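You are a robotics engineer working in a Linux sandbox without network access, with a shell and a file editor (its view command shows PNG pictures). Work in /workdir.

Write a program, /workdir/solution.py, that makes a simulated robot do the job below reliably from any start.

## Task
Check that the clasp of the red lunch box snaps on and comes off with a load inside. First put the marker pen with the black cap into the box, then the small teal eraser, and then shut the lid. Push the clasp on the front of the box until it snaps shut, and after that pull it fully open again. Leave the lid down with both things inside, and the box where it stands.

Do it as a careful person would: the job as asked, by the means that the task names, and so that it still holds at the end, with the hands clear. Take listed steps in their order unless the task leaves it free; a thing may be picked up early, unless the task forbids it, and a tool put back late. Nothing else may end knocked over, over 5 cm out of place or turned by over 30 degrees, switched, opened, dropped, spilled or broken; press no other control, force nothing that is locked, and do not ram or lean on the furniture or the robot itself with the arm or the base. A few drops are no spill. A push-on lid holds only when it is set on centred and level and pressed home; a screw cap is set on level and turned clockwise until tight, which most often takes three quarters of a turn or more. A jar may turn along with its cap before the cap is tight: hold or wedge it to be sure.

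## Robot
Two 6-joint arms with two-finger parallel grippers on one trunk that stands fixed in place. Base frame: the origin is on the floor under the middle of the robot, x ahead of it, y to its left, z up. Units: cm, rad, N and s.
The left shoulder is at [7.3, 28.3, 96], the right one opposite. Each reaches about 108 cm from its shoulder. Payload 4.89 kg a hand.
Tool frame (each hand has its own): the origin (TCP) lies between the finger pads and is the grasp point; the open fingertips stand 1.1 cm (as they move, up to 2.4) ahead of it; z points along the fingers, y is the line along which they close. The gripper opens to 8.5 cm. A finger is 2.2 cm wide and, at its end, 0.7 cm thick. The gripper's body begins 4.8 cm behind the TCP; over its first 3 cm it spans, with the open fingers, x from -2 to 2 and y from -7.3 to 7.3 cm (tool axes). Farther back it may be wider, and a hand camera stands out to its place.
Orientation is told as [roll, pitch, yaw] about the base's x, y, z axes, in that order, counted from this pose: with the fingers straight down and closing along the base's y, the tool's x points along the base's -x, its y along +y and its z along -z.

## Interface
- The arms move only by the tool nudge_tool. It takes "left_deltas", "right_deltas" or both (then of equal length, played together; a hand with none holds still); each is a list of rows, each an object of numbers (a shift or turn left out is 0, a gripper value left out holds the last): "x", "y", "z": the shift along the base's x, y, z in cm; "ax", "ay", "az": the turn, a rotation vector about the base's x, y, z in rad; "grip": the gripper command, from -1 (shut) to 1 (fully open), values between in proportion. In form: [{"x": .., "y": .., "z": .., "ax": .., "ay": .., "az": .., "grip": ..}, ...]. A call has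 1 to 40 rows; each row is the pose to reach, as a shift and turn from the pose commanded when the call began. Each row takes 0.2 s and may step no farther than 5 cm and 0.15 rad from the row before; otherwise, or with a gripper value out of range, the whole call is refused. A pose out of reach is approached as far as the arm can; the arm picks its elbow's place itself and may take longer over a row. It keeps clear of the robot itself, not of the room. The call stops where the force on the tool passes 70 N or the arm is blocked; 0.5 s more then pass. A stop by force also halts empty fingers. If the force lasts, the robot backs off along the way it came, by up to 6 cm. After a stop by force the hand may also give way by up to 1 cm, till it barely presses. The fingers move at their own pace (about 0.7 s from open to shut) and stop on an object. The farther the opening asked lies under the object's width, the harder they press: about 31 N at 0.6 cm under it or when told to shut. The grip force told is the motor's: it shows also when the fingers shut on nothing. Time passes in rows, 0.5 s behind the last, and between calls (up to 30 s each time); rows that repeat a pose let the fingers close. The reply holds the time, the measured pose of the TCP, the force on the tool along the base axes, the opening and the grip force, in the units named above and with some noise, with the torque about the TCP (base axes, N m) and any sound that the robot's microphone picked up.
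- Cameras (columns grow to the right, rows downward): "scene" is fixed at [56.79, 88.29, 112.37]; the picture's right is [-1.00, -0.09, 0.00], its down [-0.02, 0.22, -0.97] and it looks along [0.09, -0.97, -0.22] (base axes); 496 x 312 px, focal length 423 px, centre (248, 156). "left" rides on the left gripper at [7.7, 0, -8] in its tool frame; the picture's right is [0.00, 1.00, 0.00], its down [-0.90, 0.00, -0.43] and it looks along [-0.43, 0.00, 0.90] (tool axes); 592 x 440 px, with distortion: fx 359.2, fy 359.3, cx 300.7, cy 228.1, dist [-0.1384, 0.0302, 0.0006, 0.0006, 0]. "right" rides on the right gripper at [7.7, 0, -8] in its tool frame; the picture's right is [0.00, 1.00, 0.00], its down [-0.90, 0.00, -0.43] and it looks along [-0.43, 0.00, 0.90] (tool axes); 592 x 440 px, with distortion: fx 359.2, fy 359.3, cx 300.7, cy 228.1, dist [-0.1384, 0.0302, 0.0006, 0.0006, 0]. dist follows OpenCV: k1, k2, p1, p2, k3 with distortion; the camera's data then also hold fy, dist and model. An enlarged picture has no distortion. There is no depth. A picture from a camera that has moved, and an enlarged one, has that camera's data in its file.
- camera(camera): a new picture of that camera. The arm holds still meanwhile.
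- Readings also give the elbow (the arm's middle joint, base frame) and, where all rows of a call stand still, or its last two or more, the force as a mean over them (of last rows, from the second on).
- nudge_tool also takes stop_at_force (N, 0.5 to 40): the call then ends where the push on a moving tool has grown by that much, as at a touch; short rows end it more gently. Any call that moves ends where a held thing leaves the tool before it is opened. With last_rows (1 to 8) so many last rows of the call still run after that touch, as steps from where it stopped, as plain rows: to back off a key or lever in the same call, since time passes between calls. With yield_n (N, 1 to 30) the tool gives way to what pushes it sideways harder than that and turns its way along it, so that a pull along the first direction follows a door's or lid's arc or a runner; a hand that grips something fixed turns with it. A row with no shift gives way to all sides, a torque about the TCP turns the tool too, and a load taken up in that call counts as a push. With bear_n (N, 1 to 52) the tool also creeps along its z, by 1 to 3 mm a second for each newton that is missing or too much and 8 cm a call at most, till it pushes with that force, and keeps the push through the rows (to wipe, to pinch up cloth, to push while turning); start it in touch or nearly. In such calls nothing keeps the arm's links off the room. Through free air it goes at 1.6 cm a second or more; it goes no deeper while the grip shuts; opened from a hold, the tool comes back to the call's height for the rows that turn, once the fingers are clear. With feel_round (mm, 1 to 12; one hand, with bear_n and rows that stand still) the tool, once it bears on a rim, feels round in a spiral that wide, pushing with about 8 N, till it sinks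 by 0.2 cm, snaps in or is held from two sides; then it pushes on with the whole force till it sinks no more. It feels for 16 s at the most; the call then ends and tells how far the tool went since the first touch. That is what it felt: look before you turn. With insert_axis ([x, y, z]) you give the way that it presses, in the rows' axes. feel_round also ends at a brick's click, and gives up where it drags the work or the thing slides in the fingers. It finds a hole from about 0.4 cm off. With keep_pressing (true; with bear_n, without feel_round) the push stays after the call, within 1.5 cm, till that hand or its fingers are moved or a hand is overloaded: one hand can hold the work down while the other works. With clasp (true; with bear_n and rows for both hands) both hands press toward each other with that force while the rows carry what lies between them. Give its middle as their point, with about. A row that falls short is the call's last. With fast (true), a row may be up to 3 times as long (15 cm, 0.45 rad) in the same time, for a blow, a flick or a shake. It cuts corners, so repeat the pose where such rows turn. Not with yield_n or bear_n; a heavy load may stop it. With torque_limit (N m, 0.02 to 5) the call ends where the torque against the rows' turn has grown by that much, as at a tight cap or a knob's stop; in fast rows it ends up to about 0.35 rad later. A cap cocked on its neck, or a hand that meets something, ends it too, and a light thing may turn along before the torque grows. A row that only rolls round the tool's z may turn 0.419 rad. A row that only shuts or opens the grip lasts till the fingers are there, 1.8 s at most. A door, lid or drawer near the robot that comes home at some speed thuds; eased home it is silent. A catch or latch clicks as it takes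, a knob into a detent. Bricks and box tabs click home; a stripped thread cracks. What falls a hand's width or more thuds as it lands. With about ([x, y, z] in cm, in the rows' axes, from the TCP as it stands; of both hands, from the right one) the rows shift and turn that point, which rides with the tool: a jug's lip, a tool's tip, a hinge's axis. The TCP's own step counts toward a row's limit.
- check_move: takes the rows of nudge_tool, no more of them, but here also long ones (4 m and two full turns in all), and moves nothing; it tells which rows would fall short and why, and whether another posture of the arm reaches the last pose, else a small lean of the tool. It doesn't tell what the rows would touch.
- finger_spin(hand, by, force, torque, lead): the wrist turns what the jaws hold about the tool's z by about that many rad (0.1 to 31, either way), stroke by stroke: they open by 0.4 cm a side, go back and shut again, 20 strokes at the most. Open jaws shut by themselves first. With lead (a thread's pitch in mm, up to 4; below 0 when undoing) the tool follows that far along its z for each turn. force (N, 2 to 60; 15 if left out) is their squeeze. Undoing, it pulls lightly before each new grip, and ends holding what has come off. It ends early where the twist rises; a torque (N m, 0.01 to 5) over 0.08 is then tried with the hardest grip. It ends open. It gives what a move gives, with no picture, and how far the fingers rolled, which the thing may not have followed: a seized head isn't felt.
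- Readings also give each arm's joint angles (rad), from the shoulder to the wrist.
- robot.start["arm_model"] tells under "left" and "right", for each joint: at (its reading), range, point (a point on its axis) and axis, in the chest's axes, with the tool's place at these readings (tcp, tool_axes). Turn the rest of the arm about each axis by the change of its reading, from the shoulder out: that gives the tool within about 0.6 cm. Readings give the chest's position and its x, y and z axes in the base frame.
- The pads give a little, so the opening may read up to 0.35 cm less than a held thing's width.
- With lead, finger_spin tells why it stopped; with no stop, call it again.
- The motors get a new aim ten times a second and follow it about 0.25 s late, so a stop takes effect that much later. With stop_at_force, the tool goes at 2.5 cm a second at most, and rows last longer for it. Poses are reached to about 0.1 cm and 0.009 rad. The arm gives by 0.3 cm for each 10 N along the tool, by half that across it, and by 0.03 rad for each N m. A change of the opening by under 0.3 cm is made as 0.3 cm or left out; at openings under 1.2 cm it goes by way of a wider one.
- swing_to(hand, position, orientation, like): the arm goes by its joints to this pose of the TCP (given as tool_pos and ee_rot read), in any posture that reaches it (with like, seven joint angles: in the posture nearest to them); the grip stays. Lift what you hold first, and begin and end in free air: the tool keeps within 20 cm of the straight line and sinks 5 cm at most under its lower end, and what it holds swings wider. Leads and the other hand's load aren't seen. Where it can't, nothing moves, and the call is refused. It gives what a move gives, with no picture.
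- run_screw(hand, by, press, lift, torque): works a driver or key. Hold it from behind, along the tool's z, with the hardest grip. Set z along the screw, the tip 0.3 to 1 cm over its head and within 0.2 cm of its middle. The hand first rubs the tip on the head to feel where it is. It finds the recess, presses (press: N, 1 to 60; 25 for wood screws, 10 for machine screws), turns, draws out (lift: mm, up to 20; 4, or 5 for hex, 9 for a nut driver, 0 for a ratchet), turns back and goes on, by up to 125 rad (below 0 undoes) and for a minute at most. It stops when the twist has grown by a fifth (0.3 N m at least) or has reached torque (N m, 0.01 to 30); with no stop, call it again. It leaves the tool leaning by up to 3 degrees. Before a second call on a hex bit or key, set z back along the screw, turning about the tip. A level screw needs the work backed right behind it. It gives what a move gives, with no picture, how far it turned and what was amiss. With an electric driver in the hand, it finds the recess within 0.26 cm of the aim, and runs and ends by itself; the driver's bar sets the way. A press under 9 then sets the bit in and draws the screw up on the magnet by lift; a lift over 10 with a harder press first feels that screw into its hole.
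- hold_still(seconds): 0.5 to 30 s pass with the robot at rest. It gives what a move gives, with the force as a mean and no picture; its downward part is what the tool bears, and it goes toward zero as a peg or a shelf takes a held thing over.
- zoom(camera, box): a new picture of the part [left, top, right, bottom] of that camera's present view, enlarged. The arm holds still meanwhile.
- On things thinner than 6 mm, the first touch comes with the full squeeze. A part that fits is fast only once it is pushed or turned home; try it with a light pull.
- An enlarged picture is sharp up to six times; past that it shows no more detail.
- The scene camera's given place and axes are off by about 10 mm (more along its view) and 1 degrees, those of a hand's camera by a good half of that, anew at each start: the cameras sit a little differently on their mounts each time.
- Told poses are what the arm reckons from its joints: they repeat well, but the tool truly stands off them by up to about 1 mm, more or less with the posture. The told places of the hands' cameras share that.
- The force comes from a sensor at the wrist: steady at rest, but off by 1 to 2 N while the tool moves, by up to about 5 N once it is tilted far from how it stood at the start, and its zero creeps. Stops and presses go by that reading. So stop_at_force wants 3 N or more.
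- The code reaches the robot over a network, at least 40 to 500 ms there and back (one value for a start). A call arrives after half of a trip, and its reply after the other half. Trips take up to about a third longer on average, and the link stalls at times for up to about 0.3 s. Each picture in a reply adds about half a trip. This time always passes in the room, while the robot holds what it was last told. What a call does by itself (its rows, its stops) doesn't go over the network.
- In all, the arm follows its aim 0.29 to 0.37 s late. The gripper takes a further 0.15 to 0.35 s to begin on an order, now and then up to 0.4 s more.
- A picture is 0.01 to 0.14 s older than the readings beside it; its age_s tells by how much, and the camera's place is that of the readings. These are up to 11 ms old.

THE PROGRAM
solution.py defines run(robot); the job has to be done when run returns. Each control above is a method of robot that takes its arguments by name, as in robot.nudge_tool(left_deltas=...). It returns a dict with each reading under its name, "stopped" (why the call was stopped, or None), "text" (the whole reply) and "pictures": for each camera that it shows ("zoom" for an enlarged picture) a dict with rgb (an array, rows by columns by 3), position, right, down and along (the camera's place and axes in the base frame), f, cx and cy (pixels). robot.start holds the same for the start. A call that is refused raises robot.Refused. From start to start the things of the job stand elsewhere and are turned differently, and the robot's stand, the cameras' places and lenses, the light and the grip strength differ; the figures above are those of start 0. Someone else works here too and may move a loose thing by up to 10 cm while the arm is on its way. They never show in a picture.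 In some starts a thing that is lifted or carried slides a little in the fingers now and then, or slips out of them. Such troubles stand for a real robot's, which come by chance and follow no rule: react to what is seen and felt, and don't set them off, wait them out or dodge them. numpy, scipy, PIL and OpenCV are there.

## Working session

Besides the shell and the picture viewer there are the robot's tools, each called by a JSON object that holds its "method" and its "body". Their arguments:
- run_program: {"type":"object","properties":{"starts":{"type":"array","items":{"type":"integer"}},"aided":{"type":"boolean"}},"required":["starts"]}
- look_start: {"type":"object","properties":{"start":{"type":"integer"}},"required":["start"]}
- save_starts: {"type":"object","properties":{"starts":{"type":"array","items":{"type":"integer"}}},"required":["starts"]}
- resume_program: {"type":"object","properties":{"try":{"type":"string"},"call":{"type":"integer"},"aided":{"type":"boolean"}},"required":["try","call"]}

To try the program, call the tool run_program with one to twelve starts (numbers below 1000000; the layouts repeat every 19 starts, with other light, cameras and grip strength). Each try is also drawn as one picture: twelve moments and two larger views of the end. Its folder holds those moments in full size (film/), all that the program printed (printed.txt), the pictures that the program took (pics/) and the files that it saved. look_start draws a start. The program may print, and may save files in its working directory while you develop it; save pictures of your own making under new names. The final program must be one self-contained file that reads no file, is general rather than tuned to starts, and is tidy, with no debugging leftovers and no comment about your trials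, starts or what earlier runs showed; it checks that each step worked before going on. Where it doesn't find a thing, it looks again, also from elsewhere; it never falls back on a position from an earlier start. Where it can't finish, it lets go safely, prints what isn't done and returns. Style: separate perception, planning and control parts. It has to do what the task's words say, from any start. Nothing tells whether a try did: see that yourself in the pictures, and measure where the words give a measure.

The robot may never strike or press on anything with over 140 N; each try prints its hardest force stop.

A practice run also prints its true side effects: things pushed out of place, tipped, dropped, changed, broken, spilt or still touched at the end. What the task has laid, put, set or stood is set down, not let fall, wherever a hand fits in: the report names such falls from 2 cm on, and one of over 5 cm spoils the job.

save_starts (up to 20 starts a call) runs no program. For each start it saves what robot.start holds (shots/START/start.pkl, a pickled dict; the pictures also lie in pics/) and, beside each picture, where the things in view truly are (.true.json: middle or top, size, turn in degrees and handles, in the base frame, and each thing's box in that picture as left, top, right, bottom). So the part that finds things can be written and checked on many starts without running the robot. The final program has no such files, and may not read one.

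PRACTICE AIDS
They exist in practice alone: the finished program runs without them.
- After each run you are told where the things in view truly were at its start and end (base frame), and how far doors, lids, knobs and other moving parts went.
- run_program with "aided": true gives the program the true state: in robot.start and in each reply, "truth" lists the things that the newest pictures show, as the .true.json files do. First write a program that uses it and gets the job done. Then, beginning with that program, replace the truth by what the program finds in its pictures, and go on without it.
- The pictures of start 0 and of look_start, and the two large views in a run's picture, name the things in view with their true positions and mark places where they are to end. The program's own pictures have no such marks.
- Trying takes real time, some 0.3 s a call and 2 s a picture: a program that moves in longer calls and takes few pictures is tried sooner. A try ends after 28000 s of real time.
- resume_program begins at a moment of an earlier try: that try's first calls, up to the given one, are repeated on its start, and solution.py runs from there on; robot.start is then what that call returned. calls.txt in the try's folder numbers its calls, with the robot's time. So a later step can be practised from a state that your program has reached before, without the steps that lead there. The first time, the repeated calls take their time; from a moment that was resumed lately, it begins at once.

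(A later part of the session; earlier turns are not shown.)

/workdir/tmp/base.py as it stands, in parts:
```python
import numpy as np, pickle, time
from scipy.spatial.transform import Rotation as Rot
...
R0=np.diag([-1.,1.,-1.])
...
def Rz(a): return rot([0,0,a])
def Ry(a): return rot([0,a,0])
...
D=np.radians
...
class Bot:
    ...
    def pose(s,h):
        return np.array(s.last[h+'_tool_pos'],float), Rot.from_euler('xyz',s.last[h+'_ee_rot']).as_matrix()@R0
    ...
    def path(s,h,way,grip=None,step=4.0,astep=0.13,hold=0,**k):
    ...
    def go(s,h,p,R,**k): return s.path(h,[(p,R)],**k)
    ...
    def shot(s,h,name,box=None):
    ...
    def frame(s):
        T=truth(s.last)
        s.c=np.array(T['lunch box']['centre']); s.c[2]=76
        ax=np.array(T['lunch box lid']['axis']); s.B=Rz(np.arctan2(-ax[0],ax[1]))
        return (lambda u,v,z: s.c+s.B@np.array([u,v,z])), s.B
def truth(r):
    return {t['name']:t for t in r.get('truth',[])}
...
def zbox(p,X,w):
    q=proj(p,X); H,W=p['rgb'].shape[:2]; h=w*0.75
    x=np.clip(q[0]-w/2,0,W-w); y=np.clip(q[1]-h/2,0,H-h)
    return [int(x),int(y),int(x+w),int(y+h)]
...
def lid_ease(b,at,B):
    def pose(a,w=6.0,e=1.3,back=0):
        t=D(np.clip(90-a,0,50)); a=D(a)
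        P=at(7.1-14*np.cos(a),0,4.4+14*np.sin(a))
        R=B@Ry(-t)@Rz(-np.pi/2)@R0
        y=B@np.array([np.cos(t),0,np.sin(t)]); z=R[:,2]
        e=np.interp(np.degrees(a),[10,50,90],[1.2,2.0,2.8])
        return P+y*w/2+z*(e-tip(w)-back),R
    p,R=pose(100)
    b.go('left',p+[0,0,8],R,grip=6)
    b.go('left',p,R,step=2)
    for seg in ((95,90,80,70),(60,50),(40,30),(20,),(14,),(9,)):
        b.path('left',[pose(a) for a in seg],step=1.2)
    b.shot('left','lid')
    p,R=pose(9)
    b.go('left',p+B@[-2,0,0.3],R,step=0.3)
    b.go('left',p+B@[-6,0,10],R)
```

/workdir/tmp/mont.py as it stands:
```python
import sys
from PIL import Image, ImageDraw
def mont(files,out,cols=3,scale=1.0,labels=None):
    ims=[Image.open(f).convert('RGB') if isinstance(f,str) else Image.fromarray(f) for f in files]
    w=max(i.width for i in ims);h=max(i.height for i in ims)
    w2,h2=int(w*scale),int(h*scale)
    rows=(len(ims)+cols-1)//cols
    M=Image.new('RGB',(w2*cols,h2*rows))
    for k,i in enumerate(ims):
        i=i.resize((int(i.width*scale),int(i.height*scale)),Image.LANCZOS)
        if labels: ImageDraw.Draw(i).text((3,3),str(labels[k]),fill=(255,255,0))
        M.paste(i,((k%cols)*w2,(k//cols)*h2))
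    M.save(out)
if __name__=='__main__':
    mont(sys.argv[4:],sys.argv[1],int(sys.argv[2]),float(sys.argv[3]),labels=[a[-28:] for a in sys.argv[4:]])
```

{"method": "run_program", "body": {"starts": [4], "aided": true}}

```text
start 4: the program ran to its end; ended at 66 s after 47 calls; force stops 0; side effects: none; picture: runs/005_start4/film.png
truly, at the start (base frame, cm): marker pen middle [78.4, -22.1, 76.9], turned 8.0 degrees; lunch box middle [70.0, 15.0, 78.1], turned -90.0 degrees; eraser middle [66.6, -26.2, 76.6], turned 91.0 degrees; lunch box lid middle [81.2, 15.0, 87.0], turned to 105.0 degrees (shut 0.0, open 105.0); lunch box clasp middle [61.3, 15.0, 78.8], turned to 70.1 degrees (shut 0.0, open 80.0)
truly, at the end (base frame, cm): marker pen middle [78.4, -22.1, 76.9], turned 8.0 degrees; lunch box middle [70.6, 14.9, 78.2], turned -91.0 degrees; eraser middle [66.6, -26.2, 76.6], turned 91.0 degrees; lunch box lid middle [70.4, 14.9, 82.7], turned to -0.0 degrees (shut 0.0, open 105.0); lunch box clasp middle [62.8, 15.1, 80.2], turned to 7.1 degrees (shut 0.0, open 80.0); far lid corner tab middle [90.6, 50.9, 76.2], turned to -0.0 degrees (shut 90.0, open 0.0); tuck flap middle [95.2, 43.4, 76.1], turned to 0.0 degrees (shut 90.0, open 0.0); near front hook tab middle [91.6, 51.6, 77.3], turned to -0.0 degrees (shut 90.0, open 0.0); near front hook tab middle [96.4, 42.8, 79.0], turned to 36.0 degrees (shut 90.0, open 0.0); near front hook tab middle [94.6, 48.8, 77.9], turned to 18.0 degrees (shut 90.0, open 0.0); tuck flap middle [97.1, 42.8, 76.2], turned to 0.0 degrees (shut 90.0, open 0.0); front wall middle [98.3, 43.1, 77.2], turned to -0.1 degrees (shut 90.0, open 0.0); tuck flap middle [98.2, 43.3, 76.3], turned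 to 0.0 degrees (shut 90.0, open 0.0); tuck flap middle [97.9, 44.6, 76.4], turned to 0.0 degrees (shut 90.0, open 0.0); near lid corner tab middle [100.0, 34.2, 76.1], turned to 0.0 degrees (shut 90.0, open 0.0); front wall middle [102.2, 41.2, 77.4], turned to -0.0 degrees (shut 90.0, open 0.0)
truly, parts that move: lunch box lid turns from 0 (shut) to 105 (open) degrees: 105 at the start, -0 to 105 on the way, -0 at the end; lunch box clasp turns from 0 (shut) to 80 (open) degrees: 70.1 at the start, 5.9 to 70.3 on the way, 7.1 at the end; near lid side flap turns from 90 (shut) to 0 (open) degrees: 31.9 at the start, 31.9 to 31.9 on the way, 31.9 at the end; near back hook tab turns from 90 (shut) to 0 (open) degrees: 62 at the start, 62 to 62 on the way, 62 at the end; near end wall turns from 90 (shut) to 0 (open) degrees: 38 at the start, 38 to 38 on the way, 38 at the end; near lid corner tab turns from 90 (shut) to 0 (open) degrees: 0 at the start, 0 to 0 on the way, 0 at the end; tuck flap turns from 90 (shut) to 0 (open) degrees: 34 at the start, 0 to 34 on the way, 0 at the end; front wall turns from 90 (shut) to 0 (open) degrees: 13 at the start, -0.1 to 13 on the way, -0.1 at the end
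0.8, 13.8]
l err [-0.04  0.    0.05] at [-11.31   0.     5.48] F [0.0, -0.1, -0.6] M [-0.01, -0.03, -0.01] w 0.0 t 42.9
     box [70.0, 15.0, 78.2] -90.0 0 lid -0.0 clasp 30.5 []
   R [-1.5, -1.0, 14.0]
l err [-0.04  0.03  0.09] at [-10.89   0.03   6.08] F [0.0, -0.4, -0.4] M [0.05, -0.02, 0.01] w 0.0 t 44.5
     box [70.0, 15.0, 78.2] -90.0 0 lid -0.0 clasp 20.7 []
   R [-1.5, -0.7, 13.8]
l err [-0.08  0.03  0.05] at [-10.43   0.03   6.53] F [-0.2, -0.2, -0.5] M [0.03, -0.05, -0.02] w 0.0 t 46.1
     box [70.0, 15.0, 78.2] -90.0 0 lid -0.0 clasp 11.7 []
   R [-1.3, -0.6, 13.8]
l err [-0.05  0.03  0.03] at [-10.12   0.03   6.73] F [-0.9, -0.4, 0.0] M [0.09, -0.01, -0.01] w 0.0 t 47.5
     box [70.0, 15.0, 78.2] -90.0 0 lid -0.0 clasp 7.1 []
   R [-1.5, -0.8, 14.0]
l err [-0.23  0.   -0.07] at [-10.     0.     6.82] F [-4.6, 0.7, -0.5] M [-0.04, -0.03, -0.01] w 0.0 t 48.9
     box [70.0, 15.0, 78.2] -90.0 0 lid -0.0 clasp 6.5 []
   R [-1.2, -0.9, 13.7]
l err [-0.27  0.06 -0.11] at [-9.74  0.06  6.95] F [-7.3, 0.8, -1.3] M [0.03, 0.05, -0.01] w 0.0 t 50.2
     box [70.2, 15.0, 78.2] -90.0 0 lid -0.0 clasp 6.0 []
   R [2.1, 0.4, 13.5]
l err [-0.28  0.01 -0.05] at [-9.43  0.01  7.15] F [-7.6, 1.2, -1.9] M [0.06, 0.09, 0.0] w 0.0 t 51.6
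     box [70.5, 15.0, 78.2] -91.0 0 lid -0.0 clasp 5.9 []
   R [4.1, -0.3, 12.9]
l err [-0.3   0.03 -0.07] at [-9.24  0.03  7.19] F [-8.3, 1.8, -0.8] M [0.09, 0.16, 0.0] w 0.0 t 52.8
     box [70.6, 14.9, 78.2] -91.0 0 lid -0.0 clasp 5.9 []
   R [4.4, -0.4, 12.9]
l err [-0.05  0.02  0.08] at [-11.2    0.02   7.28] F [0.2, -0.1, -0.6] M [0.01, 0.03, -0.01] w 0.0 t 55.0
     box [70.6, 14.9, 78.2] -91.0 0 lid -0.0 clasp 7.1 []
l err [-0.07  0.05  0.01] at [-12.07   0.05  16.01] F [-0.2, -1.0, -0.2] M [0.14, -0.03, -0.02] w 8.52 t 56.7
     box [70.6, 14.9, 78.2] -91.0 0 lid -0.0 clasp 7.1 []
r err [-0.08  0.01 -0.01] at [ 0.75 -3.17 17.36] F [0.8, 0.0, 1.0] M [-0.05, 0.13, 0.01] w 0.0 t 58.0
     box [70.6, 14.9, 78.2] -91.0 0 lid -0.0 clasp 7.1 []
r err [-0.07  0.01 -0.05] at [ -9.24 -28.17  29.32] F [0.0, 0.0, 0.9] M [-0.06, 0.03, -0.05] w 0.0 t 60.4
     box [70.6, 14.9, 78.2] -91.0 0 lid -0.0 clasp 7.1 []
l err [-0.03 -0.05  0.  ] at [-9.03 17.95 16.  ] F [0.5, -1.6, -0.9] M [0.11, 0.06, -0.07] w 8.52 t 64.1
     box [70.6, 14.9, 78.2] -91.0 0 lid -0.0 clasp 7.1 []
l err [-0.06 -0.06  0.  ] at [-8.06 16.94  5.  ] F [-0.4, -0.8, -0.4] M [0.07, -0.02, 0.03] w 8.52 t 65.5
     box [70.6, 14.9, 78.2] -91.0 0 lid -0.0 clasp 7.1 []
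```

```bash
cd /workdir; d=$(ls -d runs/* | tail -1); cut -c1-700 $d/printed.txt
```

```text
l err [-0.05 -0.05 -0.02] at [12.48 -0.05 25.17] F [-0.8, -0.2, 0.1] M [0.03, -0.12, -0.02] w 6.04 t 3.4
     box [70.0, 15.0, 78.1] -90.0 0 lid 105.0 clasp 70.1 []
l err [-0.04 -0.02  0.07] at [12.49 -0.02 17.26] F [-0.5, -0.5, 0.3] M [0.07, -0.07, 0.01] w 6.04 t 4.9
     box [70.0, 15.0, 78.1] -90.0 0 lid 105.0 clasp 70.1 []
l err [-0.04  0.06  0.05] at [ 5.3   0.06 18.07] F [0.2, -0.1, -0.1] M [0.02, 0.0, 0.0] w 6.04 t 7.5
     box [70.0, 15.0, 78.2] -90.0 0 lid 83.4 clasp 70.1 []
l err [-0.04  0.02  0.05] at [ 0.49  0.02 16.95] F [0.3, 0.7, -0.1] M [-0.07, 0.0, -0.07] w 6.04 t 9.5
     box [70.0, 15.0, 78.2] -90.0 0 lid 49.7 clasp 70.1 []
l err [ 0.02 -0.01  0.03] at [-3.230e+00 -1.000e-02  1.386e+01] F [-0.3, 1.1, -0.6] M [-0.07, -0.08, -0.07] w 6.04 t 11.5
     box [70.0, 15.0, 78.2] -90.0 0 lid 29.8 clasp 70.1 []
l err [0.02 0.07 0.03] at [-4.41  0.07 11.77] F [0.0, 1.4, -0.3] M [-0.12, -0.02, -0.13] w 6.04 t 12.7
     box [70.0, 15.0, 78.2] -90.0 0 lid 19.9 clasp 70.2 []
l err [-0.04  0.06  0.  ] at [-4.99  0.06 10.42] F [0.1, 1.0, -0.4] M [-0.08, -0.02, -0.08] w 6.04 t 13.8
     box [70.0, 15.0, 78.2] -90.0 0 lid 14.0 clasp 70.2 []
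l err [-0.08  0.03  0.04] at [-5.34  0.03  9.31] F [0.1, 0.4, -1.0] M [-0.08, -0.05, -0.06] w 6.04 t 14.8
     box [70.0, 15.0, 78.2] -90.0 0 lid 9.2 clasp 70.2 []
l err [-0.    0.07  0.02] at [-7.26  0.07  9.59] F [0.5, 0.7, -0.5] M [-0.07, -0.04, -0.06] w 6.04 t 17.4
     box [70.0, 15.0, 78.2] -90.0 0 lid -0.0 clasp 70.2 ['heard: click']
l err [-0.07  0.02 -0.  ] at [-11.33   0.02  19.27] F [0.6, 0.8, -1.1] M [-0.08, -0.1, -0.09] w 6.04 t 18.9
     box [70.0, 15.0, 78.2] -90.0 0 lid -0.0 clasp 70.2 []
l err [-0.04  0.01  0.03] at [-15.04   3.01  22.03] F [0.3, 0.0, -0.1] M [0.0, 0.03, -0.01] w 0.0 t 22.5
     box [70.0, 15.0, 78.2] -90.0 0 lid -0.0 clasp 70.2 []
{'stopped': None, 'text': 'every row is in reach', 'every row is in reach': '', 'truth': [{'name': 'marker pen', 'centre': [78.4, -22.1, 76.9], 'size': [13.5, 2.0, 1.8], 'yaw': 8.0, 'tilt': 0, 'foot_top_z': [76.0, 77.8]}, {'name': 'lunch box', 'centre': [70.0, 15.0, 78.2], 'size': [21.0, 13.8, 4.3], 'yaw': -90.0, 'tilt': 0, 'foot_top_z': [76.0, 80.3]}, {'name': 'eraser', 'centre': [66.6, -26.2, 76.6], 'size': [6.2, 2.2, 1.2], 'yaw': 91.0, 'tilt': 0, 'foot_top_z': [76.0, 77.2]}, {'name': 'lunch box lid', 'centre': [69.7, 15.0, 82.7], 'handles': [[62.8, 15.0, 81.1]], 'moves': 'turns', 'axis': [0.0, 1.0, 0.0], 'pivot': [77.1, 15.0, 80.5], 'now': -0.0, 'shut_open': [0.0, 105.0]}, {'name': 'lunch
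{'stopped': None, 'text': 'right hand would fall short: row 1 (row 1: joint 3 at its end (1 is at the shoulder); short by 72.3 cm and 0.0 rad; no clear posture reaches the last pose from here)', 'right hand would fall short': 'row 1 (row 1: joint 3 at its end (1 is at the shoulder); short by 72.3 cm and 0.0 rad; no clear posture reaches the last pose from here)', 'truth': [{'name': 'marker pen', 'centre': [78.4, -22.1, 76.9], 'size': [13.5, 2.0, 1.8], 'yaw': 8.0, 'tilt': 0, 'foot_top_z': [76.0, 77.8]}, {'name': 'lunch box', 'centre': [70.0, 15.0, 78.2], 'size': [21.0, 13.8, 4.3], 'yaw': -90.0, 'tilt': 0, 'foot_top_z': [76.0, 80.3]}, {'name': 'eraser', 'centre': [66.6, -26.2, 76.6], 'size': [
{'stopped': None, 'text': 'every row is in reach', 'every row is in reach': '', 'truth': [{'name': 'marker pen', 'centre': [78.4, -22.1, 76.9], 'size': [13.5, 2.0, 1.8], 'yaw': 8.0, 'tilt': 0, 'foot_top_z': [76.0, 77.8]}, {'name': 'lunch box', 'centre': [70.0, 15.0, 78.2], 'size': [21.0, 13.8, 4.3], 'yaw': -90.0, 'tilt': 0, 'foot_top_z': [76.0, 80.3]}, {'name': 'eraser', 'centre': [66.6, -26.2, 76.6], 'size': [6.2, 2.2, 1.2], 'yaw': 91.0, 'tilt': 0, 'foot_top_z': [76.0, 77.2]}, {'name': 'lunch box lid', 'centre': [69.7, 15.0, 82.7], 'handles': [[62.8, 15.0, 81.1]], 'moves': 'turns', 'axis': [0.0, 1.0, 0.0], 'pivot': [77.1, 15.0, 80.5], 'now': -0.0, 'shut_open': [0.0, 105.0]}, {'name': 'lunch
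r err [-0.01  0.   -0.02] at [ 0.78 -3.18 19.46] F [0.4, -0.3, 1.5] M [-0.04, 0.07, -0.02] w 0.0 t 26.1
     box [70.0, 15.0, 78.2] -90.0 0 lid -0.0 clasp 70.2 []
r err [ 0.03 -0.02  0.03] at [ 0.82 -3.2  11.01] F [0.2, -0.3, 0.8] M [-0.01, 0.06, -0.02] w 0.0 t 27.5
     box [70.0, 15.0, 78.2] -90.0 0 lid -0.0 clasp 70.2 []
r err [0.04 0.   1.59] at [ 0.83 -3.18 10.07] F [0.5, 0.0, 1.8] M [-0.04, 0.11, 0.02] w 0.0 t 28.9
     box [70.0, 15.0, 78.2] -90.0 0 lid -0.0 clasp 70.2 ["stopped in row 1 (right hand): the force on the tool changed by as much as was asked; the commanded pose now lies on the row's line, as far along as t"]
r err [ 0.   -0.01  0.39] at [ 0.83 -3.19 10.06] F [-0.7, -0.5, 8.3] M [-0.06, 0.12, 0.0] w 0.0 t 30.7
     box [70.0, 15.0, 78.2] -90.0 0 lid -0.0 clasp 70.2 []
r err [-0.01 -0.01  0.68] at [ 0.82 -3.19 10.05] F [-1.6, -1.2, 13.7] M [-0.02, 0.14, 0.01] w 0.0 t 32.1
     box [70.0, 15.0, 78.2] -90.0 0 lid -0.0 clasp 70.3 []
l err [-0.07  0.01  0.07] at [-1.325e+01  1.000e-02  8.660e+00] F [0.2, 0.7, -0.2] M [-0.1, -0.01, -0.04] w 0.0 t 34.2
     box [70.0, 15.0, 78.2] -90.0 0 lid -0.0 clasp 70.3 []
l err [-0.03  0.05  0.09] at [-13.21   0.05   2.68] F [0.4, 0.2, -0.1] M [-0.03, 0.02, 0.0] w 0.0 t 35.6
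     box [70.0, 15.0, 78.2] -90.0 0 lid -0.0 clasp 70.3 []
l err [-0.06  0.02  0.03] at [-12.01   0.02   3.48] F [-0.7, 0.1, -0.7] M [-0.04, -0.15, -0.02] w 0.0 t 38.2
     box [70.0, 15.0, 78.2] -90.0 0 lid -0.0 clasp 58.9 []
   R [-1.7, -0.7, 13.8]
l err [-0.05  0.01  0.03] at [-1.188e+01  1.000e-02  4.170e+00] F [-0.4, 1.0, -0.8] M [-0.13, -0.13, -0.09] w 0.0 t 39.7
     box [70.0, 15.0, 78.2] -90.0 0 lid -0.0 clasp 49.6 []
   R [-1.5, -1.0, 13.6]
l err [-0.06 -0.02  0.11] at [-11.66  -0.02   4.91] F [0.0, 0.2, -0.4] M [-0.03, -0.04, -0.02] w 0.0 t 41.3
     box [70.0, 15.0, 78.2] -90.0 0 lid -0.0 clasp 39.8 []
   R [-1.1, -0.8, 13.8]
l err [-0.04  0.    0.05] at [-11.31   0.     5.48] F [0.0, -0.1, -0.6] M [-0.01, -0.03, -0.01] w 0.0 t 42.9
     box [70.0, 15.0, 78.2] -90.0 0 lid -0.0 clasp 30.5 []
   R [-1.5, -1.0, 14.0]
l err [-0.04  0.03  0.09] at [-10.89   0.03   6.08] F [0.0, -0.4, -0.4] M [0.05, -0.02, 0.01] w 0.0 t 44.5
     box [70.0, 15.0, 78.2] -90.0 0 lid -0.0 clasp 20.7 []
   R [-1.5, -0.7, 13.8]
l err [-0.08  0.03  0.05] at [-10.43   0.03   6.53] F [-0.2, -0.2, -0.5] M [0.03, -0.05, -0.02] w 0.0 t 46.1
     box [70.0, 15.0, 78.2] -90.0 0 lid -0.0 clasp 11.7 []
   R [-1.3, -0.6, 13.8]
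l err [-0.05  0.03  0.03] at [-10.12   0.03   6.73] F [-0.9, -0.4, 0.0] M [0.09, -0.01, -0.01] w 0.0 t 47.5
     box [70.0, 15.0, 78.2] -90.0 0 lid -0.0 clasp 7.1 []
   R [-1.5, -0.8, 14.0]
l err [-0.23  0.   -0.07] at [-10.     0.     6.82] F [-4.6, 0.7, -0.5] M [-0.04, -0.03, -0.01] w 0.0 t 48.9
     box [70.0, 15.0, 78.2] -90.0 0 lid -0.0 clasp 6.5 []
   R [-1.2, -0.9, 13.7]
l err [-0.27  0.06 -0.11] at [-9.74  0.06  6.95] F [-7.3, 0.8, -1.3] M [0.03, 0.05, -0.01] w 0.0 t 50.2
     box [70.2, 15.0, 78.2] -90.0 0 lid -0.0 clasp 6.0 []
   R [2.1, 0.4, 13.5]
l err [-0.28  0.01 -0.05] at [-9.43  0.01  7.15] F [-7.6, 1.2, -1.9] M [0.06, 0.09, 0.0] w 0.0 t 51.6
     box [70.5, 15.0, 78.2] -91.0 0 lid -0.0 clasp 5.9 []
   R [4.1, -0.3, 12.9]
l err [-0.3   0.03 -0.07] at [-9.24  0.03  7.19] F [-8.3, 1.8, -0.8] M [0.09, 0.16, 0.0] w 0.0 t 52.8
     box [70.6, 14.9, 78.2] -91.0 0 lid -0.0 clasp 5.9 []
   R [4.4, -0.4, 12.9]
l err [-0.05  0.02  0.08] at [-11.2    0.02   7.28] F [0.2, -0.1, -0.6] M [0.01, 0.03, -0.01] w 0.0 t 55.0
     box [70.6, 14.9, 78.2] -91.0 0 lid -0.0 clasp 7.1 []
l err [-0.07  0.05  0.01] at [-12.07   0.05  16.01] F [-0.2, -1.0, -0.2] M [0.14, -0.03, -0.02] w 8.52 t 56.7
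     box [70.6, 14.9, 78.2] -91.0 0 lid -0.0 clasp 7.1 []
r err [-0.08  0.01 -0.01] at [ 0.75 -3.17 17.36] F [0.8, 0.0, 1.0] M [-0.05, 0.13, 0.01] w 0.0 t 58.0
     box [70.6, 14.9, 78.2] -91.0 0 lid -0.0 clasp 7.1 []
r err [-0.07  0.01 -0.05] at [ -9.24 -28.17  29.32] F [0.0, 0.0, 0.9] M [-0.06, 0.03, -0.05] w 0.0 t 60.4
     box [70.6, 14.9, 78.2] -91.0 0 lid -0.0 clasp 7.1 []
l err [-0.03 -0.05  0.  ] at [-9.03 17.95 16.  ] F [0.5, -1.6, -0.9] M [0.11, 0.06, -0.07] w 8.52 t 64.1
     box [70.6, 14.9, 78.2] -91.0 0 lid -0.0 clasp 7.1 []
l err [-0.06 -0.06  0.  ] at [-8.06 16.94  5.  ] F [-0.4, -0.8, -0.4] M [0.07, -0.02, 0.03] w 8.52 t 65.5
     box [70.6, 14.9, 78.2] -91.0 0 lid -0.0 clasp 7.1 []
```

```bash
cd /workdir; sed -i 's/^import numpy as np, pickle, time/import numpy as np, pickle, time\nnp.set_printoptions(suppress=True,linewidth=200)/' tmp/base.py
python3 - <<'E'
s=open('/workdir/tmp/base.py').read()
s=s.replace("""    for seg in ((95,90,80,70),(60,50),(40,30),(20,),(14,),(9,)):
        b.path('left',[pose(a) for a in seg],step=1.2)
    b.shot('left','lid')
""","""    b.path('left',[pose(a) for a in (95,90,80,70,60,50,40,30,20,14,9)],step=1.2)
""")
open('/workdir/tmp/base.py','w').write(s)
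E
cat tmp/base.py > solution.py; cat >> solution.py <<'E'
def run(robot):
    b=Bot(robot); at,B=b.frame()
    lid_ease(b,at,B)
    H=B@Rz(D(-90))@R0
    b.go('left',at(2,0,16),H,grip=0)
    b.go('left',at(2,0,11),H)
    b.go('left',at(2,0,8),H,stop_at_force=5)
    b.go('left',*b.cmd['left'],hold=10,bear_n=45,keep_pressing=True)
    def cpose(a,off=0.0):
        t=D(np.interp(a,[0,70],[20,35])); a=D(a)
        d=np.array([-np.sin(a),0,np.cos(a)]); n=np.array([-np.cos(a),0,-np.sin(a)])
        P=at(-7.1,0,2.8)+B@(3.0*d+0.95*n)
        R=B@Ry(-t)@R0
        return P+R[:,0]*(1.1+off)+R[:,2]*(0.7-2.4),R
    p,R=cpose(70,1.5)
    b.go('right',p+[-4,0,12],R,grip=0)
    b.go('right',p,R,step=2)
    b.shot('scene','s0')
    b.path('right',[cpose(a) for a in (70,60,50,40,30,20,10)],step=0.4,hold=1)
    p,R=cpose(10)
    for k in range(1,16):
        r=b.go('right',p+B@[0.15*k,0,0.1],R,hold=2)
        print('   L',b.last['left_wrist_force'])
        if truth(r)['lunch box clasp']['now']<1 or np.linalg.norm(r['right_wrist_force'])>35: break
    b.shot('right','l1')
    b.go('right',*cpose(0,2),step=0.5)
    b.shot('right','l2')
    b.go('right',at(-12,0,14),B@Ry(-0.3)@R0,grip=8.5)
    b.shot('right','l3')
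    b.go('right',at(-20,-20,25),R0)
    b.go('left',at(2,0,20),H,grip=8.5)
    S=B@Rz(-np.pi/2)@Ry(-0.7)@R0
    b.go('left',at(-9,18,16),S)
    b.go('left',at(-7.6,17,5.0),S)
    p=b.shot('left','l4')
    b.shot('left','l5',zbox(p,at(-7.4,2,4.7),100))
E
```

```text
(no output)
```

{"method": "run_program", "body": {"starts": [4,2,3], "aided": true}}

```text
start 4: the program ran to its end; ended at 55 s after 31 calls; force stops 0; side effects: none; picture: runs/006_start4/film.png
truly, at the start (base frame, cm): marker pen middle [78.4, -22.1, 76.9], turned 8.0 degrees; lunch box middle [70.0, 15.0, 78.1], turned -90.0 degrees; eraser middle [66.6, -26.2, 76.6], turned 91.0 degrees; lunch box lid middle [81.2, 15.0, 87.0], turned to 105.0 degrees (shut 0.0, open 105.0); lunch box clasp middle [61.3, 15.0, 78.8], turned to 70.1 degrees (shut 0.0, open 80.0)
truly, at the end (base frame, cm): marker pen middle [78.4, -22.1, 76.9], turned 8.0 degrees; lunch box middle [70.3, 15.0, 78.2], turned -90.0 degrees; eraser middle [66.6, -26.2, 76.6], turned 91.0 degrees; lunch box lid middle [70.0, 15.0, 82.7], turned to -0.0 degrees (shut 0.0, open 105.0); lunch box clasp middle [62.6, 15.0, 80.3], turned to 0.0 degrees (shut 0.0, open 80.0); tuck flap middle [95.2, 43.4, 76.1], turned to 0.0 degrees (shut 90.0, open 0.0); near front hook tab middle [91.6, 51.6, 77.3], turned to -0.0 degrees (shut 90.0, open 0.0); near front hook tab middle [96.4, 42.8, 79.0], turned to 36.0 degrees (shut 90.0, open 0.0); near front hook tab middle [94.6, 48.8, 77.9], turned to 18.0 degrees (shut 90.0, open 0.0); tuck flap middle [97.1, 42.8, 76.2], turned to 0.0 degrees (shut 90.0, open 0.0); tuck flap middle [98.2, 43.3, 76.3], turned to 0.0 degrees (shut 90.0, open 0.0); front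 wall middle [98.3, 43.1, 77.2], turned to -0.1 degrees (shut 90.0, open 0.0); near lid corner tab middle [100.0, 34.2, 76.1], turned to 0.0 degrees (shut 90.0, open 0.0); front wall middle [102.2, 41.2, 77.4], turned to -0.0 degrees (shut 90.0, open 0.0); near end wall middle [100.8, 48.8, 78.9], turned to 32.0 degrees (shut 90.0, open 0.0); front wall middle [104.2, 35.8, 78.0], turned to 13.0 degrees (shut 90.0, open 0.0)
truly, parts that move: lunch box lid turns from 0 (shut) to 105 (open) degrees: 105 at the start, -0 to 105 on the way, -0 at the end; lunch box clasp turns from 0 (shut) to 80 (open) degrees: 70.1 at the start, -0 to 70.3 on the way, 0 at the end; near lid side flap turns from 90 (shut) to 0 (open) degrees: 31.9 at the start, 31.9 to 31.9 on the way, 31.9 at the end; near back hook tab turns from 90 (shut) to 0 (open) degrees: 62 at the start, 62 to 62 on the way, 62 at the end; near end wall turns from 90 (shut) to 0 (open) degrees: 38 at the start, 32 to 38 on the way, 32 at the end; near lid corner tab turns from 90 (shut) to 0 (open) degrees: 0 at the start, 0 to 0 on the way, 0 at the end; tuck flap turns from 90 (shut) to 0 (open) degrees: 34 at the start, 0 to 34 on the way, 0 at the end; front wall turns from 90 (shut) to 0 (open) degrees: 13 at the start, -0.1 to 13 on the way, -0.1 at the end
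0, 15.0, 78.2] -90.0 0 lid -0.0 clasp 6.2 []
r err [-0.29 -0.02 -0.19] at [-10.36  -0.02   6.66] F [-8.9, -2.8, -0.6] M [0.1, 0.07, -0.03] w 0.0 t 34.1
     box [70.1, 15.0, 78.2] -90.0 0 lid -0.0 clasp 5.8 []
   L [-8.6, 3.0, 43.1]
r err [-0.36  0.   -0.18] at [-10.28   0.     6.67] F [-10.8, -2.6, -0.5] M [0.09, 0.15, -0.05] w 0.0 t 35.5
     box [70.1, 15.0, 78.2] -90.0 0 lid -0.0 clasp 5.5 []
   L [-7.2, 2.9, 42.9]
r err [-0.44  0.01 -0.18] at [-10.21   0.01   6.67] F [-13.5, -2.6, -0.1] M [0.1, 0.17, -0.05] w 0.0 t 36.9
     box [70.1, 15.0, 78.2] -90.0 0 lid -0.0 clasp 5.2 []
   L [-3.6, 2.1, 43.9]
r err [-0.56  0.01 -0.16] at [-10.18   0.01   6.69] F [-16.1, -2.4, -0.3] M [0.09, 0.16, -0.06] w 0.0 t 38.3
     box [70.2, 15.0, 78.2] -90.0 0 lid -0.0 clasp 4.9 []
   L [-3.5, 2.0, 43.4]
r err [-0.6   0.03 -0.15] at [-10.07   0.03   6.7 ] F [-17.8, -2.0, -0.2] M [0.07, 0.19, -0.05] w 0.0 t 39.7
     box [70.2, 15.0, 78.2] -90.0 0 lid -0.0 clasp 4.7 []
   L [-1.5, 1.8, 43.2]
r err [-0.66  0.02 -0.17] at [-9.98  0.02  6.68] F [-19.8, -1.9, -0.3] M [0.08, 0.21, -0.05] w 0.0 t 41.1
     box [70.3, 15.0, 78.2] -90.0 0 lid -0.0 clasp 4.4 []
   L [0.6, 1.5, 42.6]
r err [-0.52 -0.02 -0.11] at [-9.69 -0.02  6.74] F [-16.6, -2.1, -0.4] M [0.1, 0.17, -0.06] w 0.0 t 42.5
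     box [70.4, 15.0, 78.2] -90.0 0 lid -0.0 clasp -0.0 ['heard: click']
   L [1.5, 0.9, 44.2]
r err [ 0.02 -0.01 -0.02] at [-11.52  -0.01   6.32] F [0.4, -0.8, -0.3] M [0.14, 0.04, 0.01] w 0.0 t 44.7
     box [70.4, 15.0, 78.2] -90.0 0 lid -0.0 clasp 0.0 []
r err [ 0.18 -0.03 -2.94] at [-11.82  -0.03  11.06] F [0.2, -0.6, -0.3] M [0.09, 0.01, 0.0] w 8.52 t 46.9
     box [70.4, 15.0, 78.2] -90.0 0 lid -0.0 clasp 0.0 ['right hand out of reach, approached as far as the arm can: row 2 (row 2: the arm would meet the other arm; short by 3.0 cm and 0.017 rad)']
r err [ 0.23 -0.1  -3.04] at [-19.77 -20.1   21.96] F [-0.3, -0.5, 0.1] M [0.07, -0.02, -0.02] w 8.52 t 49.4
     box [70.4, 15.0, 78.2] -90.0 0 lid -0.0 clasp 0.0 []
l err [-0.07  0.01 -2.31] at [ 1.93  0.01 17.69] F [-0.1, -0.1, -1.0] M [0.0, 0.0, -0.02] w 8.52 t 51.5
     box [70.3, 15.0, 78.2] -90.0 0 lid -0.0 clasp 0.0 []
l err [-0.02  0.03 -2.25] at [-9.02 18.03 13.75] F [0.3, -1.9, -0.3] M [0.19, 0.05, -0.04] w 8.52 t 53.5
     box [70.3, 15.0, 78.2] -90.0 0 lid -0.0 clasp 0.0 []
l err [-0.02  0.01 -2.31] at [-7.62 17.01  2.69] F [0.1, -1.3, -0.2] M [0.14, 0.02, -0.02] w 8.52 t 54.9
     box [70.3, 15.0, 78.2] -90.0 0 lid -0.0 clasp 0.0 []

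start 2: the program ran to its end; ended at 76 s after 39 calls; force stops 0; side effects: none; picture: runs/006_start2/film.png
truly, at the start (base frame, cm): marker pen middle [79.9, -10.8, 76.9], turned 158.0 degrees; lunch box middle [75.9, 33.1, 78.1], turned -86.0 degrees; eraser middle [68.2, -9.2, 76.6], turned -24.0 degrees; lunch box lid middle [87.0, 34.0, 87.0], turned to 105.0 degrees (shut 0.0, open 105.0); lunch box clasp middle [67.2, 32.4, 78.8], turned to 70.1 degrees (shut 0.0, open 80.0)
truly, at the end (base frame, cm): marker pen middle [79.9, -10.8, 76.9], turned 158.0 degrees; lunch box middle [76.1, 33.2, 78.2], turned -86.0 degrees; eraser middle [68.2, -9.2, 76.6], turned -24.0 degrees; lunch box lid middle [75.8, 33.2, 82.7], turned to -0.0 degrees (shut 0.0, open 105.0); lunch box clasp middle [68.2, 32.6, 80.2], turned to 7.1 degrees (shut 0.0, open 80.0); far lid corner tab middle [95.6, 60.9, 76.2], turned to -0.0 degrees (shut 90.0, open 0.0); near front hook tab middle [96.6, 61.6, 77.3], turned to -0.0 degrees (shut 90.0, open 0.0); far lid corner tab middle [96.8, 61.6, 76.3], turned to 0.0 degrees (shut 90.0, open 0.0); tuck flap middle [102.1, 52.8, 76.2], turned to 0.0 degrees (shut 90.0, open 0.0); front wall middle [103.3, 53.1, 77.2], turned to -0.1 degrees (shut 90.0, open 0.0); near lid corner tab middle [105.0, 44.2, 76.1], turned to 0.0 degrees (shut 90.0, open 0.0); near lid corner tab middle [108.4, 44.5, 76.2], turned to 0.0 degrees (shut 90.0, open 0.0); near lid corner tab middle [108.7, 46.0, 76.4], turned to 0.0 degrees (shut 90.0, open 0.0); near lid corner tab middle [109.3, 44.9, 76.3], turned to 0.0 degrees (shut 90.0, open 0.0); near lid corner tab middle [106.1, 29.8, 78.9], turned to 41.9 degrees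 (shut 90.0, open 0.0)
truly, parts that move: lunch box lid turns from 0 (shut) to 105 (open) degrees: 105 at the start, -0 to 105 on the way, -0 at the end; lunch box clasp turns from 0 (shut) to 80 (open) degrees: 70.1 at the start, 4.5 to 70.3 on the way, 7.1 at the end; near lid corner tab turns from 90 (shut) to 0 (open) degrees: 41.9 at the start, 41.9 to 41.9 on the way, 41.9 at the end; near lid side flap turns from 90 (shut) to 0 (open) degrees: 31.9 at the start, 31.9 to 31.9 on the way, 31.9 at the end; near front hook tab turns from 90 (shut) to 0 (open) degrees: 36 at the start, 36 to 36 on the way, 36 at the end; front wall turns from 90 (shut) to 0 (open) degrees: 13 at the start, 13 to 13 on the way, 13 at the end; tuck flap turns from 90 (shut) to 0 (open) degrees: 0 at the start, 0 to 0 on the way, 0 at the end; front wall turns from 90 (shut) to 0 (open) degrees: -0.1 at the start, -0.1 to -0.1 on the way, -0.1 at the end
     box [76.3, 33.2, 78.2] -86.0 0 lid -0.0 clasp 4.5 []
   L [1.9, 0.6, 43.3]
r err [-1.01  0.07 -0.18] at [-9.87  0.15  6.67] F [-20.1, -2.1, -2.2] M [-0.08, 0.17, -0.04] w 0.0 t 49.6
     box [76.4, 33.2, 78.2] -86.0 0 lid -0.0 clasp 4.5 []
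   L [1.9, 0.2, 43.7]
r err [-1.15  0.06 -0.18] at [-9.86  0.15  6.67] F [-20.0, -1.9, -1.9] M [-0.08, 0.18, -0.04] w 0.0 t 51.1
     box [76.4, 33.2, 78.2] -86.0 0 lid -0.0 clasp 4.5 []
   L [2.5, 0.3, 43.5]
r err [-1.29  0.03 -0.18] at [-9.85  0.14  6.67] F [-19.7, -2.1, -1.8] M [-0.07, 0.19, -0.04] w 0.0 t 52.7
     box [76.4, 33.2, 78.2] -86.0 0 lid -0.0 clasp 4.6 []
   L [2.8, 0.0, 43.4]
r err [-1.43  0.02 -0.19] at [-9.84  0.14  6.66] F [-19.3, -2.0, -1.9] M [-0.05, 0.19, -0.02] w 0.0 t 54.2
     box [76.4, 33.2, 78.2] -86.0 0 lid -0.0 clasp 4.6 []
   L [3.2, 0.3, 43.9]
r err [-1.57  0.01 -0.19] at [-9.83  0.13  6.66] F [-19.1, -1.6, -1.9] M [-0.08, 0.19, -0.04] w 0.0 t 55.8
     box [76.4, 33.2, 78.2] -86.0 0 lid -0.0 clasp 4.6 []
   L [3.6, 0.4, 43.2]
r err [-1.73  0.02 -0.19] at [-9.84  0.16  6.66] F [-18.8, -1.5, -2.0] M [-0.08, 0.19, -0.03] w 0.0 t 57.4
     box [76.4, 33.2, 78.2] -86.0 0 lid -0.0 clasp 4.7 []
   L [3.5, 0.6, 43.2]
r err [-1.87  0.01 -0.19] at [-9.83  0.15  6.66] F [-18.7, -1.6, -2.1] M [-0.07, 0.17, -0.03] w 0.0 t 59.0
     box [76.4, 33.2, 78.2] -86.0 0 lid -0.0 clasp 4.7 []
   L [3.8, 0.5, 43.6]
r err [-1.18 -0.16  0.03] at [-12.74  -0.06   6.37] F [0.2, 0.6, 0.4] M [-0.09, 0.04, -0.02] w 0.0 t 62.3
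     box [76.4, 33.2, 78.2] -86.0 0 lid -0.0 clasp 7.1 []
r err [-1.15 -0.16 -0.48] at [-13.16  -0.07  13.52] F [-0.5, 0.5, -0.3] M [-0.09, -0.05, 0.0] w 8.52 t 64.4
     box [76.4, 33.2, 78.2] -86.0 0 lid -0.0 clasp 7.1 ['right hand out of reach, approached as far as the arm can: row 2 (row 2: the arm would meet the other arm; short by 0.5 cm and 0.0 rad)']
r err [-1.16 -0.08 -0.5 ] at [-21.16 -19.99  24.5 ] F [0.1, 0.1, -0.1] M [0.0, 0.03, 0.0] w 8.52 t 68.3
     box [76.4, 33.2, 78.2] -86.0 0 lid -0.0 clasp 7.1 []
l err [-0.06 -0.02 -2.29] at [ 1.94 -0.01 17.71] F [0.6, -0.4, 0.6] M [0.05, 0.06, 0.0] w 8.47 t 70.5
     box [76.1, 33.2, 78.2] -86.0 0 lid -0.0 clasp 7.1 []
l err [-0.04  0.05 -2.26] at [-9.04 18.05 13.74] F [-0.8, 0.2, 2.0] M [0.1, -0.08, 0.12] w 8.47 t 72.9
     box [76.1, 33.2, 78.2] -86.0 0 lid -0.0 clasp 7.1 []
l err [-0.03 -0.02 -2.27] at [-7.63 16.98  2.73] F [-0.7, 1.1, 3.8] M [0.2, -0.06, 0.09] w 8.47 t 74.4
     box [76.1, 33.2, 78.2] -86.0 0 lid -0.0 clasp 7.1 []

start 3: the program ran to its end; ended at 64 s after 39 calls; force stops 0; side effects: none; picture: runs/006_start3/film.png
truly, at the start (base frame, cm): marker pen middle [85.1, -20.0, 76.9], turned 124.0 degrees; lunch box middle [80.1, 7.7, 78.2], turned -94.0 degrees; eraser middle [65.7, -30.3, 76.6], turned -78.0 degrees; lunch box lid middle [91.3, 6.9, 87.0], turned to 105.0 degrees (shut 0.0, open 105.0); lunch box clasp middle [71.4, 8.3, 78.8], turned to 70.1 degrees (shut 0.0, open 80.0)
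truly, at the end (base frame, cm): marker pen middle [85.1, -20.0, 76.9], turned 124.0 degrees; lunch box middle [80.3, 7.6, 78.2], turned -94.0 degrees; eraser middle [65.7, -30.3, 76.6], turned -78.0 degrees; lunch box lid middle [91.5, 6.8, 87.0], turned to 105.0 degrees (shut 0.0, open 105.0); lunch box clasp middle [72.0, 8.2, 79.8], turned to 31.5 degrees (shut 0.0, open 80.0); tuck flap middle [100.2, 43.4, 76.1], turned to 0.0 degrees (shut 90.0, open 0.0); near lid corner tab middle [105.0, 34.1, 76.1], turned to 0.0 degrees (shut 90.0, open 0.0); tuck flap middle [102.1, 42.8, 76.2], turned to 0.0 degrees (shut 90.0, open 0.0); front wall middle [103.3, 43.1, 77.2], turned to -0.1 degrees (shut 90.0, open 0.0); tuck flap middle [103.2, 43.3, 76.3], turned to 0.0 degrees (shut 90.0, open 0.0); near lid side flap middle [106.7, 13.9, 77.4], turned to 31.9 degrees (shut 90.0, open 0.0); near front hook tab middle [99.6, 48.8, 77.9], turned to 18.0 degrees (shut 90.0, open 0.0); tuck flap middle [102.9, 44.6, 76.4], turned to 0.0 degrees (shut 90.0, open 0.0); near lid corner tab middle [108.7, 35.9, 76.4], turned to 0.0 degrees (shut 90.0, open 0.0); front wall middle [109.2, 35.8, 78.0], turned to 13.0 degrees (shut 90.0, open 0.0); front wall middle [107.2, 41.2, 77.4], turned to -0.0 degrees (shut 90.0, open 0.0)
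truly, parts that move: lunch box lid turns from 0 (shut) to 105 (open) degrees: 105 at the start, 105 to 105 on the way, 105 at the end; lunch box clasp turns from 0 (shut) to 80 (open) degrees: 70.1 at the start, 31.2 to 70.4 on the way, 31.5 at the end; near lid corner tab turns from 90 (shut) to 0 (open) degrees: 41.9 at the start, 41.9 to 41.9 on the way, 41.9 at the end; near lid side flap turns from 90 (shut) to 0 (open) degrees: 31.9 at the start, 31.9 to 31.9 on the way, 31.9 at the end; near back hook tab turns from 90 (shut) to 0 (open) degrees: 62 at the start, 62 to 62 on the way, 62 at the end; near end wall turns from 90 (shut) to 0 (open) degrees: 38 at the start, 38 to 38 on the way, 38 at the end; near front hook tab turns from 90 (shut) to 0 (open) degrees: 20 at the start, 18 to 36 on the way, 18 at the end; tuck flap turns from 90 (shut) to 0 (open) degrees: 34 at the start, 0 to 34 on the way, 34 at the end
5.0 clasp 31.3 []
   L [-3.8, 1.5, 31.2]
r err [-2.6   0.15 -1.4 ] at [-11.47  -0.03   5.45] F [-0.2, 0.4, -1.0] M [-0.11, -0.06, -0.02] w 0.0 t 43.9
     box [80.2, 7.6, 78.1] -94.0 0 lid 105.0 clasp 31.3 []
   L [-3.6, 1.4, 31.3]
r err [-2.75  0.16 -1.4 ] at [-11.47  -0.03   5.45] F [-0.4, 0.2, -0.9] M [-0.08, -0.07, 0.0] w 0.0 t 45.2
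     box [80.3, 7.6, 78.1] -94.0 0 lid 105.0 clasp 31.3 []
   L [-3.5, 1.0, 31.3]
r err [-2.89  0.17 -1.4 ] at [-11.47  -0.03   5.45] F [-0.5, 0.2, -0.9] M [-0.08, -0.09, 0.0] w 0.0 t 46.6
     box [80.3, 7.6, 78.1] -94.0 0 lid 105.0 clasp 31.3 []
   L [-3.3, 1.0, 31.2]
r err [-3.04  0.18 -1.4 ] at [-11.47  -0.03   5.45] F [-0.5, 0.5, -0.7] M [-0.13, -0.08, -0.03] w 0.0 t 47.9
     box [80.3, 7.6, 78.1] -94.0 0 lid 105.0 clasp 31.4 []
   L [-2.9, 1.0, 30.8]
r err [-3.19  0.19 -1.4 ] at [-11.47  -0.03   5.45] F [-0.7, 0.1, -0.8] M [-0.07, -0.1, 0.0] w 0.0 t 49.2
     box [80.3, 7.6, 78.1] -94.0 0 lid 105.0 clasp 31.4 []
   L [-3.0, 0.8, 31.0]
r err [-3.34  0.2  -1.4 ] at [-11.47  -0.03   5.45] F [-0.4, -0.1, -0.6] M [-0.04, -0.07, 0.01] w 0.0 t 50.5
     box [80.3, 7.6, 78.1] -94.0 0 lid 105.0 clasp 31.4 []
   L [-2.4, 0.9, 30.8]
r err [-3.49  0.21 -1.4 ] at [-11.47  -0.03   5.45] F [-0.3, 0.1, -1.0] M [-0.07, -0.07, 0.0] w 0.0 t 51.9
     box [80.3, 7.6, 78.1] -94.0 0 lid 105.0 clasp 31.4 []
   L [-2.5, 0.7, 31.0]
r err [-3.51  0.25 -1.44] at [-15.07   0.01   4.9 ] F [0.5, 0.6, -1.1] M [-0.12, 0.04, -0.06] w 0.0 t 54.5
     box [80.3, 7.6, 78.1] -94.0 0 lid 105.0 clasp 31.4 []
r err [-3.37  0.22 -3.67] at [-15.38  -0.01  10.33] F [-1.1, 0.3, -0.7] M [-0.08, -0.14, -0.06] w 8.4 t 56.0
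     box [80.3, 7.6, 78.1] -94.0 0 lid 105.0 clasp 31.4 ['right hand out of reach, approached as far as the arm can: row 2 (row 2: the arm would meet the other arm; short by 2.3 cm and 0.017 rad)']
r err [-3.43  0.21 -3.7 ] at [-23.44 -20.03  21.3 ] F [-0.5, 1.4, -0.1] M [-0.2, -0.04, -0.05] w 8.47 t 58.6
     box [80.3, 7.6, 78.1] -94.0 0 lid 105.0 clasp 31.5 []
l err [-0.06 -0.03 -1.61] at [ 1.95 -0.03 18.39] F [-0.6, 0.4, -0.4] M [-0.08, -0.09, -0.04] w 8.52 t 60.3
     box [80.3, 7.6, 78.2] -94.0 0 lid 105.0 clasp 31.5 []
l err [-0.06 -0.   -1.56] at [-9.06 17.99 14.44] F [2.2, 0.3, 0.6] M [-0.01, 0.2, -0.27] w 8.52 t 62.3
     box [80.3, 7.6, 78.2] -94.0 0 lid 105.0 clasp 31.5 []
l err [-0.05 -0.06 -1.61] at [-7.64 16.94  3.39] F [1.9, -0.3, 1.5] M [0.14, 0.2, -0.21] w 8.52 t 63.6
     box [80.3, 7.6, 78.2] -94.0 0 lid 105.0 clasp 31.5 []
```

```bash
cd /workdir; grep -n -B1 "reach\|stopped\|click" runs/006_start3/printed.txt | cut -c1-260 | head -40; echo; grep -n -B1 "reach\|stopped\|click" runs/006_start2/printed.txt | cut -c1-260 | head -30; echo; sed -n 13,32p runs/006_start4/printed.txt | cut -c1-260; cd runs/006_start4; python3 -c "
import sys; sys.path.insert(0,'../../tmp')
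from mont import mont
import numpy as np
from PIL import Image
L=lambda n,f: np.ascontiguousarray((255*(np.array(Image.open(n+'.png').convert('RGB'))/255)**0.7).astype('uint8')[::f,::f])
mont([L('s0',1),L('l1',1),L('l2',1),L('l3',1),L('l4',-1),L('l5',-1)],'../../tmp/a.png',3,1)"
```

```text
1-l err [-5.42  4.24  1.15] at [ 6.83  3.85 26.34] F [0.3, 0.2, -0.9] M [-0.03, 0.03, -0.02] w 6.04 t 3.1
2:     box [80.1, 7.7, 78.2] -94.0 0 lid 105.0 clasp 70.1 ['left hand out of reach, approached as far as the arm can: row 11 (row 11: joint 3 at its end (1 is at the shoulder); short by 0.6 cm and 0.017 rad)']
--
23-r err [-1.25  0.06 -1.29] at [-11.47  -0.03   5.46] F [-0.3, 0.0, -0.7] M [-0.06, -0.05, 0.0] w 0.0 t 32.0
24:     box [80.2, 7.7, 78.1] -94.0 0 lid 105.0 clasp 31.2 ['right hand out of reach, approached as far as the arm can: row 11 (row 11: the arm would meet the other arm; short by 0.3 cm and 0.017 rad)']
--
72-r err [-3.37  0.22 -3.67] at [-15.38  -0.01  10.33] F [-1.1, 0.3, -0.7] M [-0.08, -0.14, -0.06] w 8.4 t 56.0
73:     box [80.3, 7.6, 78.1] -94.0 0 lid 105.0 clasp 31.4 ['right hand out of reach, approached as far as the arm can: row 2 (row 2: the arm would meet the other arm; short by 2.3 cm and 0.017 rad)']

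7-l err [0.05 0.04 0.03] at [-7.21  0.04  9.6 ] F [-1.1, 1.3, 2.2] M [-0.17, 0.14, -0.15] w 6.05 t 13.6
8:     box [75.9, 33.1, 78.2] -86.0 0 lid -0.0 clasp 70.2 ['heard: click']
--
15-l err [ 0.05 -0.02  1.85] at [ 2.04 -0.02  9.85] F [-0.1, -0.6, 1.5] M [0.09, 0.0, 0.03] w 0.0 t 20.7
16:     box [75.9, 33.1, 78.2] -86.0 0 lid -0.0 clasp 70.2 ["stopped in row 1 (left hand): the force on the tool changed by as much as was asked; the commanded pose now lies on the row's line, as far along as th"]
--
72-r err [-1.15 -0.16 -0.48] at [-13.16  -0.07  13.52] F [-0.5, 0.5, -0.3] M [-0.09, -0.05, 0.0] w 8.52 t 64.4
73:     box [76.4, 33.2, 78.2] -86.0 0 lid -0.0 clasp 7.1 ['right hand out of reach, approached as far as the arm can: row 2 (row 2: the arm would meet the other arm; short by 0.5 cm and 0.0 rad)']

l err [ 0.04 -0.01  0.02] at [ 2.04 -0.01 11.02] F [0.2, -0.8, 0.2] M [0.13, 0.02, 0.0] w 0.0 t 18.0
     box [70.0, 15.0, 78.2] -90.0 0 lid -0.0 clasp 70.2 []
l err [0.02 0.   1.83] at [2.02 0.   9.83] F [0.2, -0.3, 1.0] M [0.03, 0.0, 0.0] w 0.0 t 19.6
     box [70.0, 15.0, 78.2] -90.0 0 lid -0.0 clasp 70.2 ["stopped in row 1 (left hand): the force on the tool changed by as much as was asked; the commanded pose now lies on the row's line, as far along as th"]
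l err [-0.01  0.   -0.04] at [2.01 0.   9.79] F [-10.5, 3.6, 43.5] M [0.08, 0.28, 0.0] w 0.0 t 22.6
     box [70.0, 15.0, 78.2] -90.0 0 lid -0.0 clasp 70.2 []
r err [ 0.06 -0.06  0.06] at [-17.29  -0.06  14.89] F [0.1, -1.5, -0.6] M [0.19, -0.05, 0.08] w 0.0 t 26.1
     box [70.0, 15.0, 78.2] -90.0 0 lid -0.0 clasp 70.2 []
r err [ 0.02 -0.01 -0.  ] at [-13.33  -0.01   2.83] F [0.2, -1.3, -0.6] M [0.17, -0.04, 0.07] w 0.0 t 28.3
     box [70.0, 15.0, 78.2] -90.0 0 lid -0.0 clasp 70.3 []
r err [-0.18 -0.02 -0.11] at [-10.4   -0.02   6.64] F [-6.6, -2.4, -0.5] M [0.08, 0.0, -0.02] w 0.0 t 32.8
     box [70.0, 15.0, 78.2] -90.0 0 lid -0.0 clasp 6.2 []
r err [-0.29 -0.02 -0.19] at [-10.36  -0.02   6.66] F [-8.9, -2.8, -0.6] M [0.1, 0.07, -0.03] w 0.0 t 34.1
     box [70.1, 15.0, 78.2] -90.0 0 lid -0.0 clasp 5.8 []
   L [-8.6, 3.0, 43.1]
r err [-0.36  0.   -0.18] at [-10.28   0.     6.67] F [-10.8, -2.6, -0.5] M [0.09, 0.15, -0.05] w 0.0 t 35.5
     box [70.1, 15.0, 78.2] -90.0 0 lid -0.0 clasp 5.5 []
   L [-7.2, 2.9, 42.9]
r err [-0.44  0.01 -0.18] at [-10.21   0.01   6.67] F [-13.5, -2.6, -0.1] M [0.1, 0.17, -0.05] w 0.0 t 36.9
     box [70.1, 15.0, 78.2] -90.0 0 lid -0.0 clasp 5.2 []
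```

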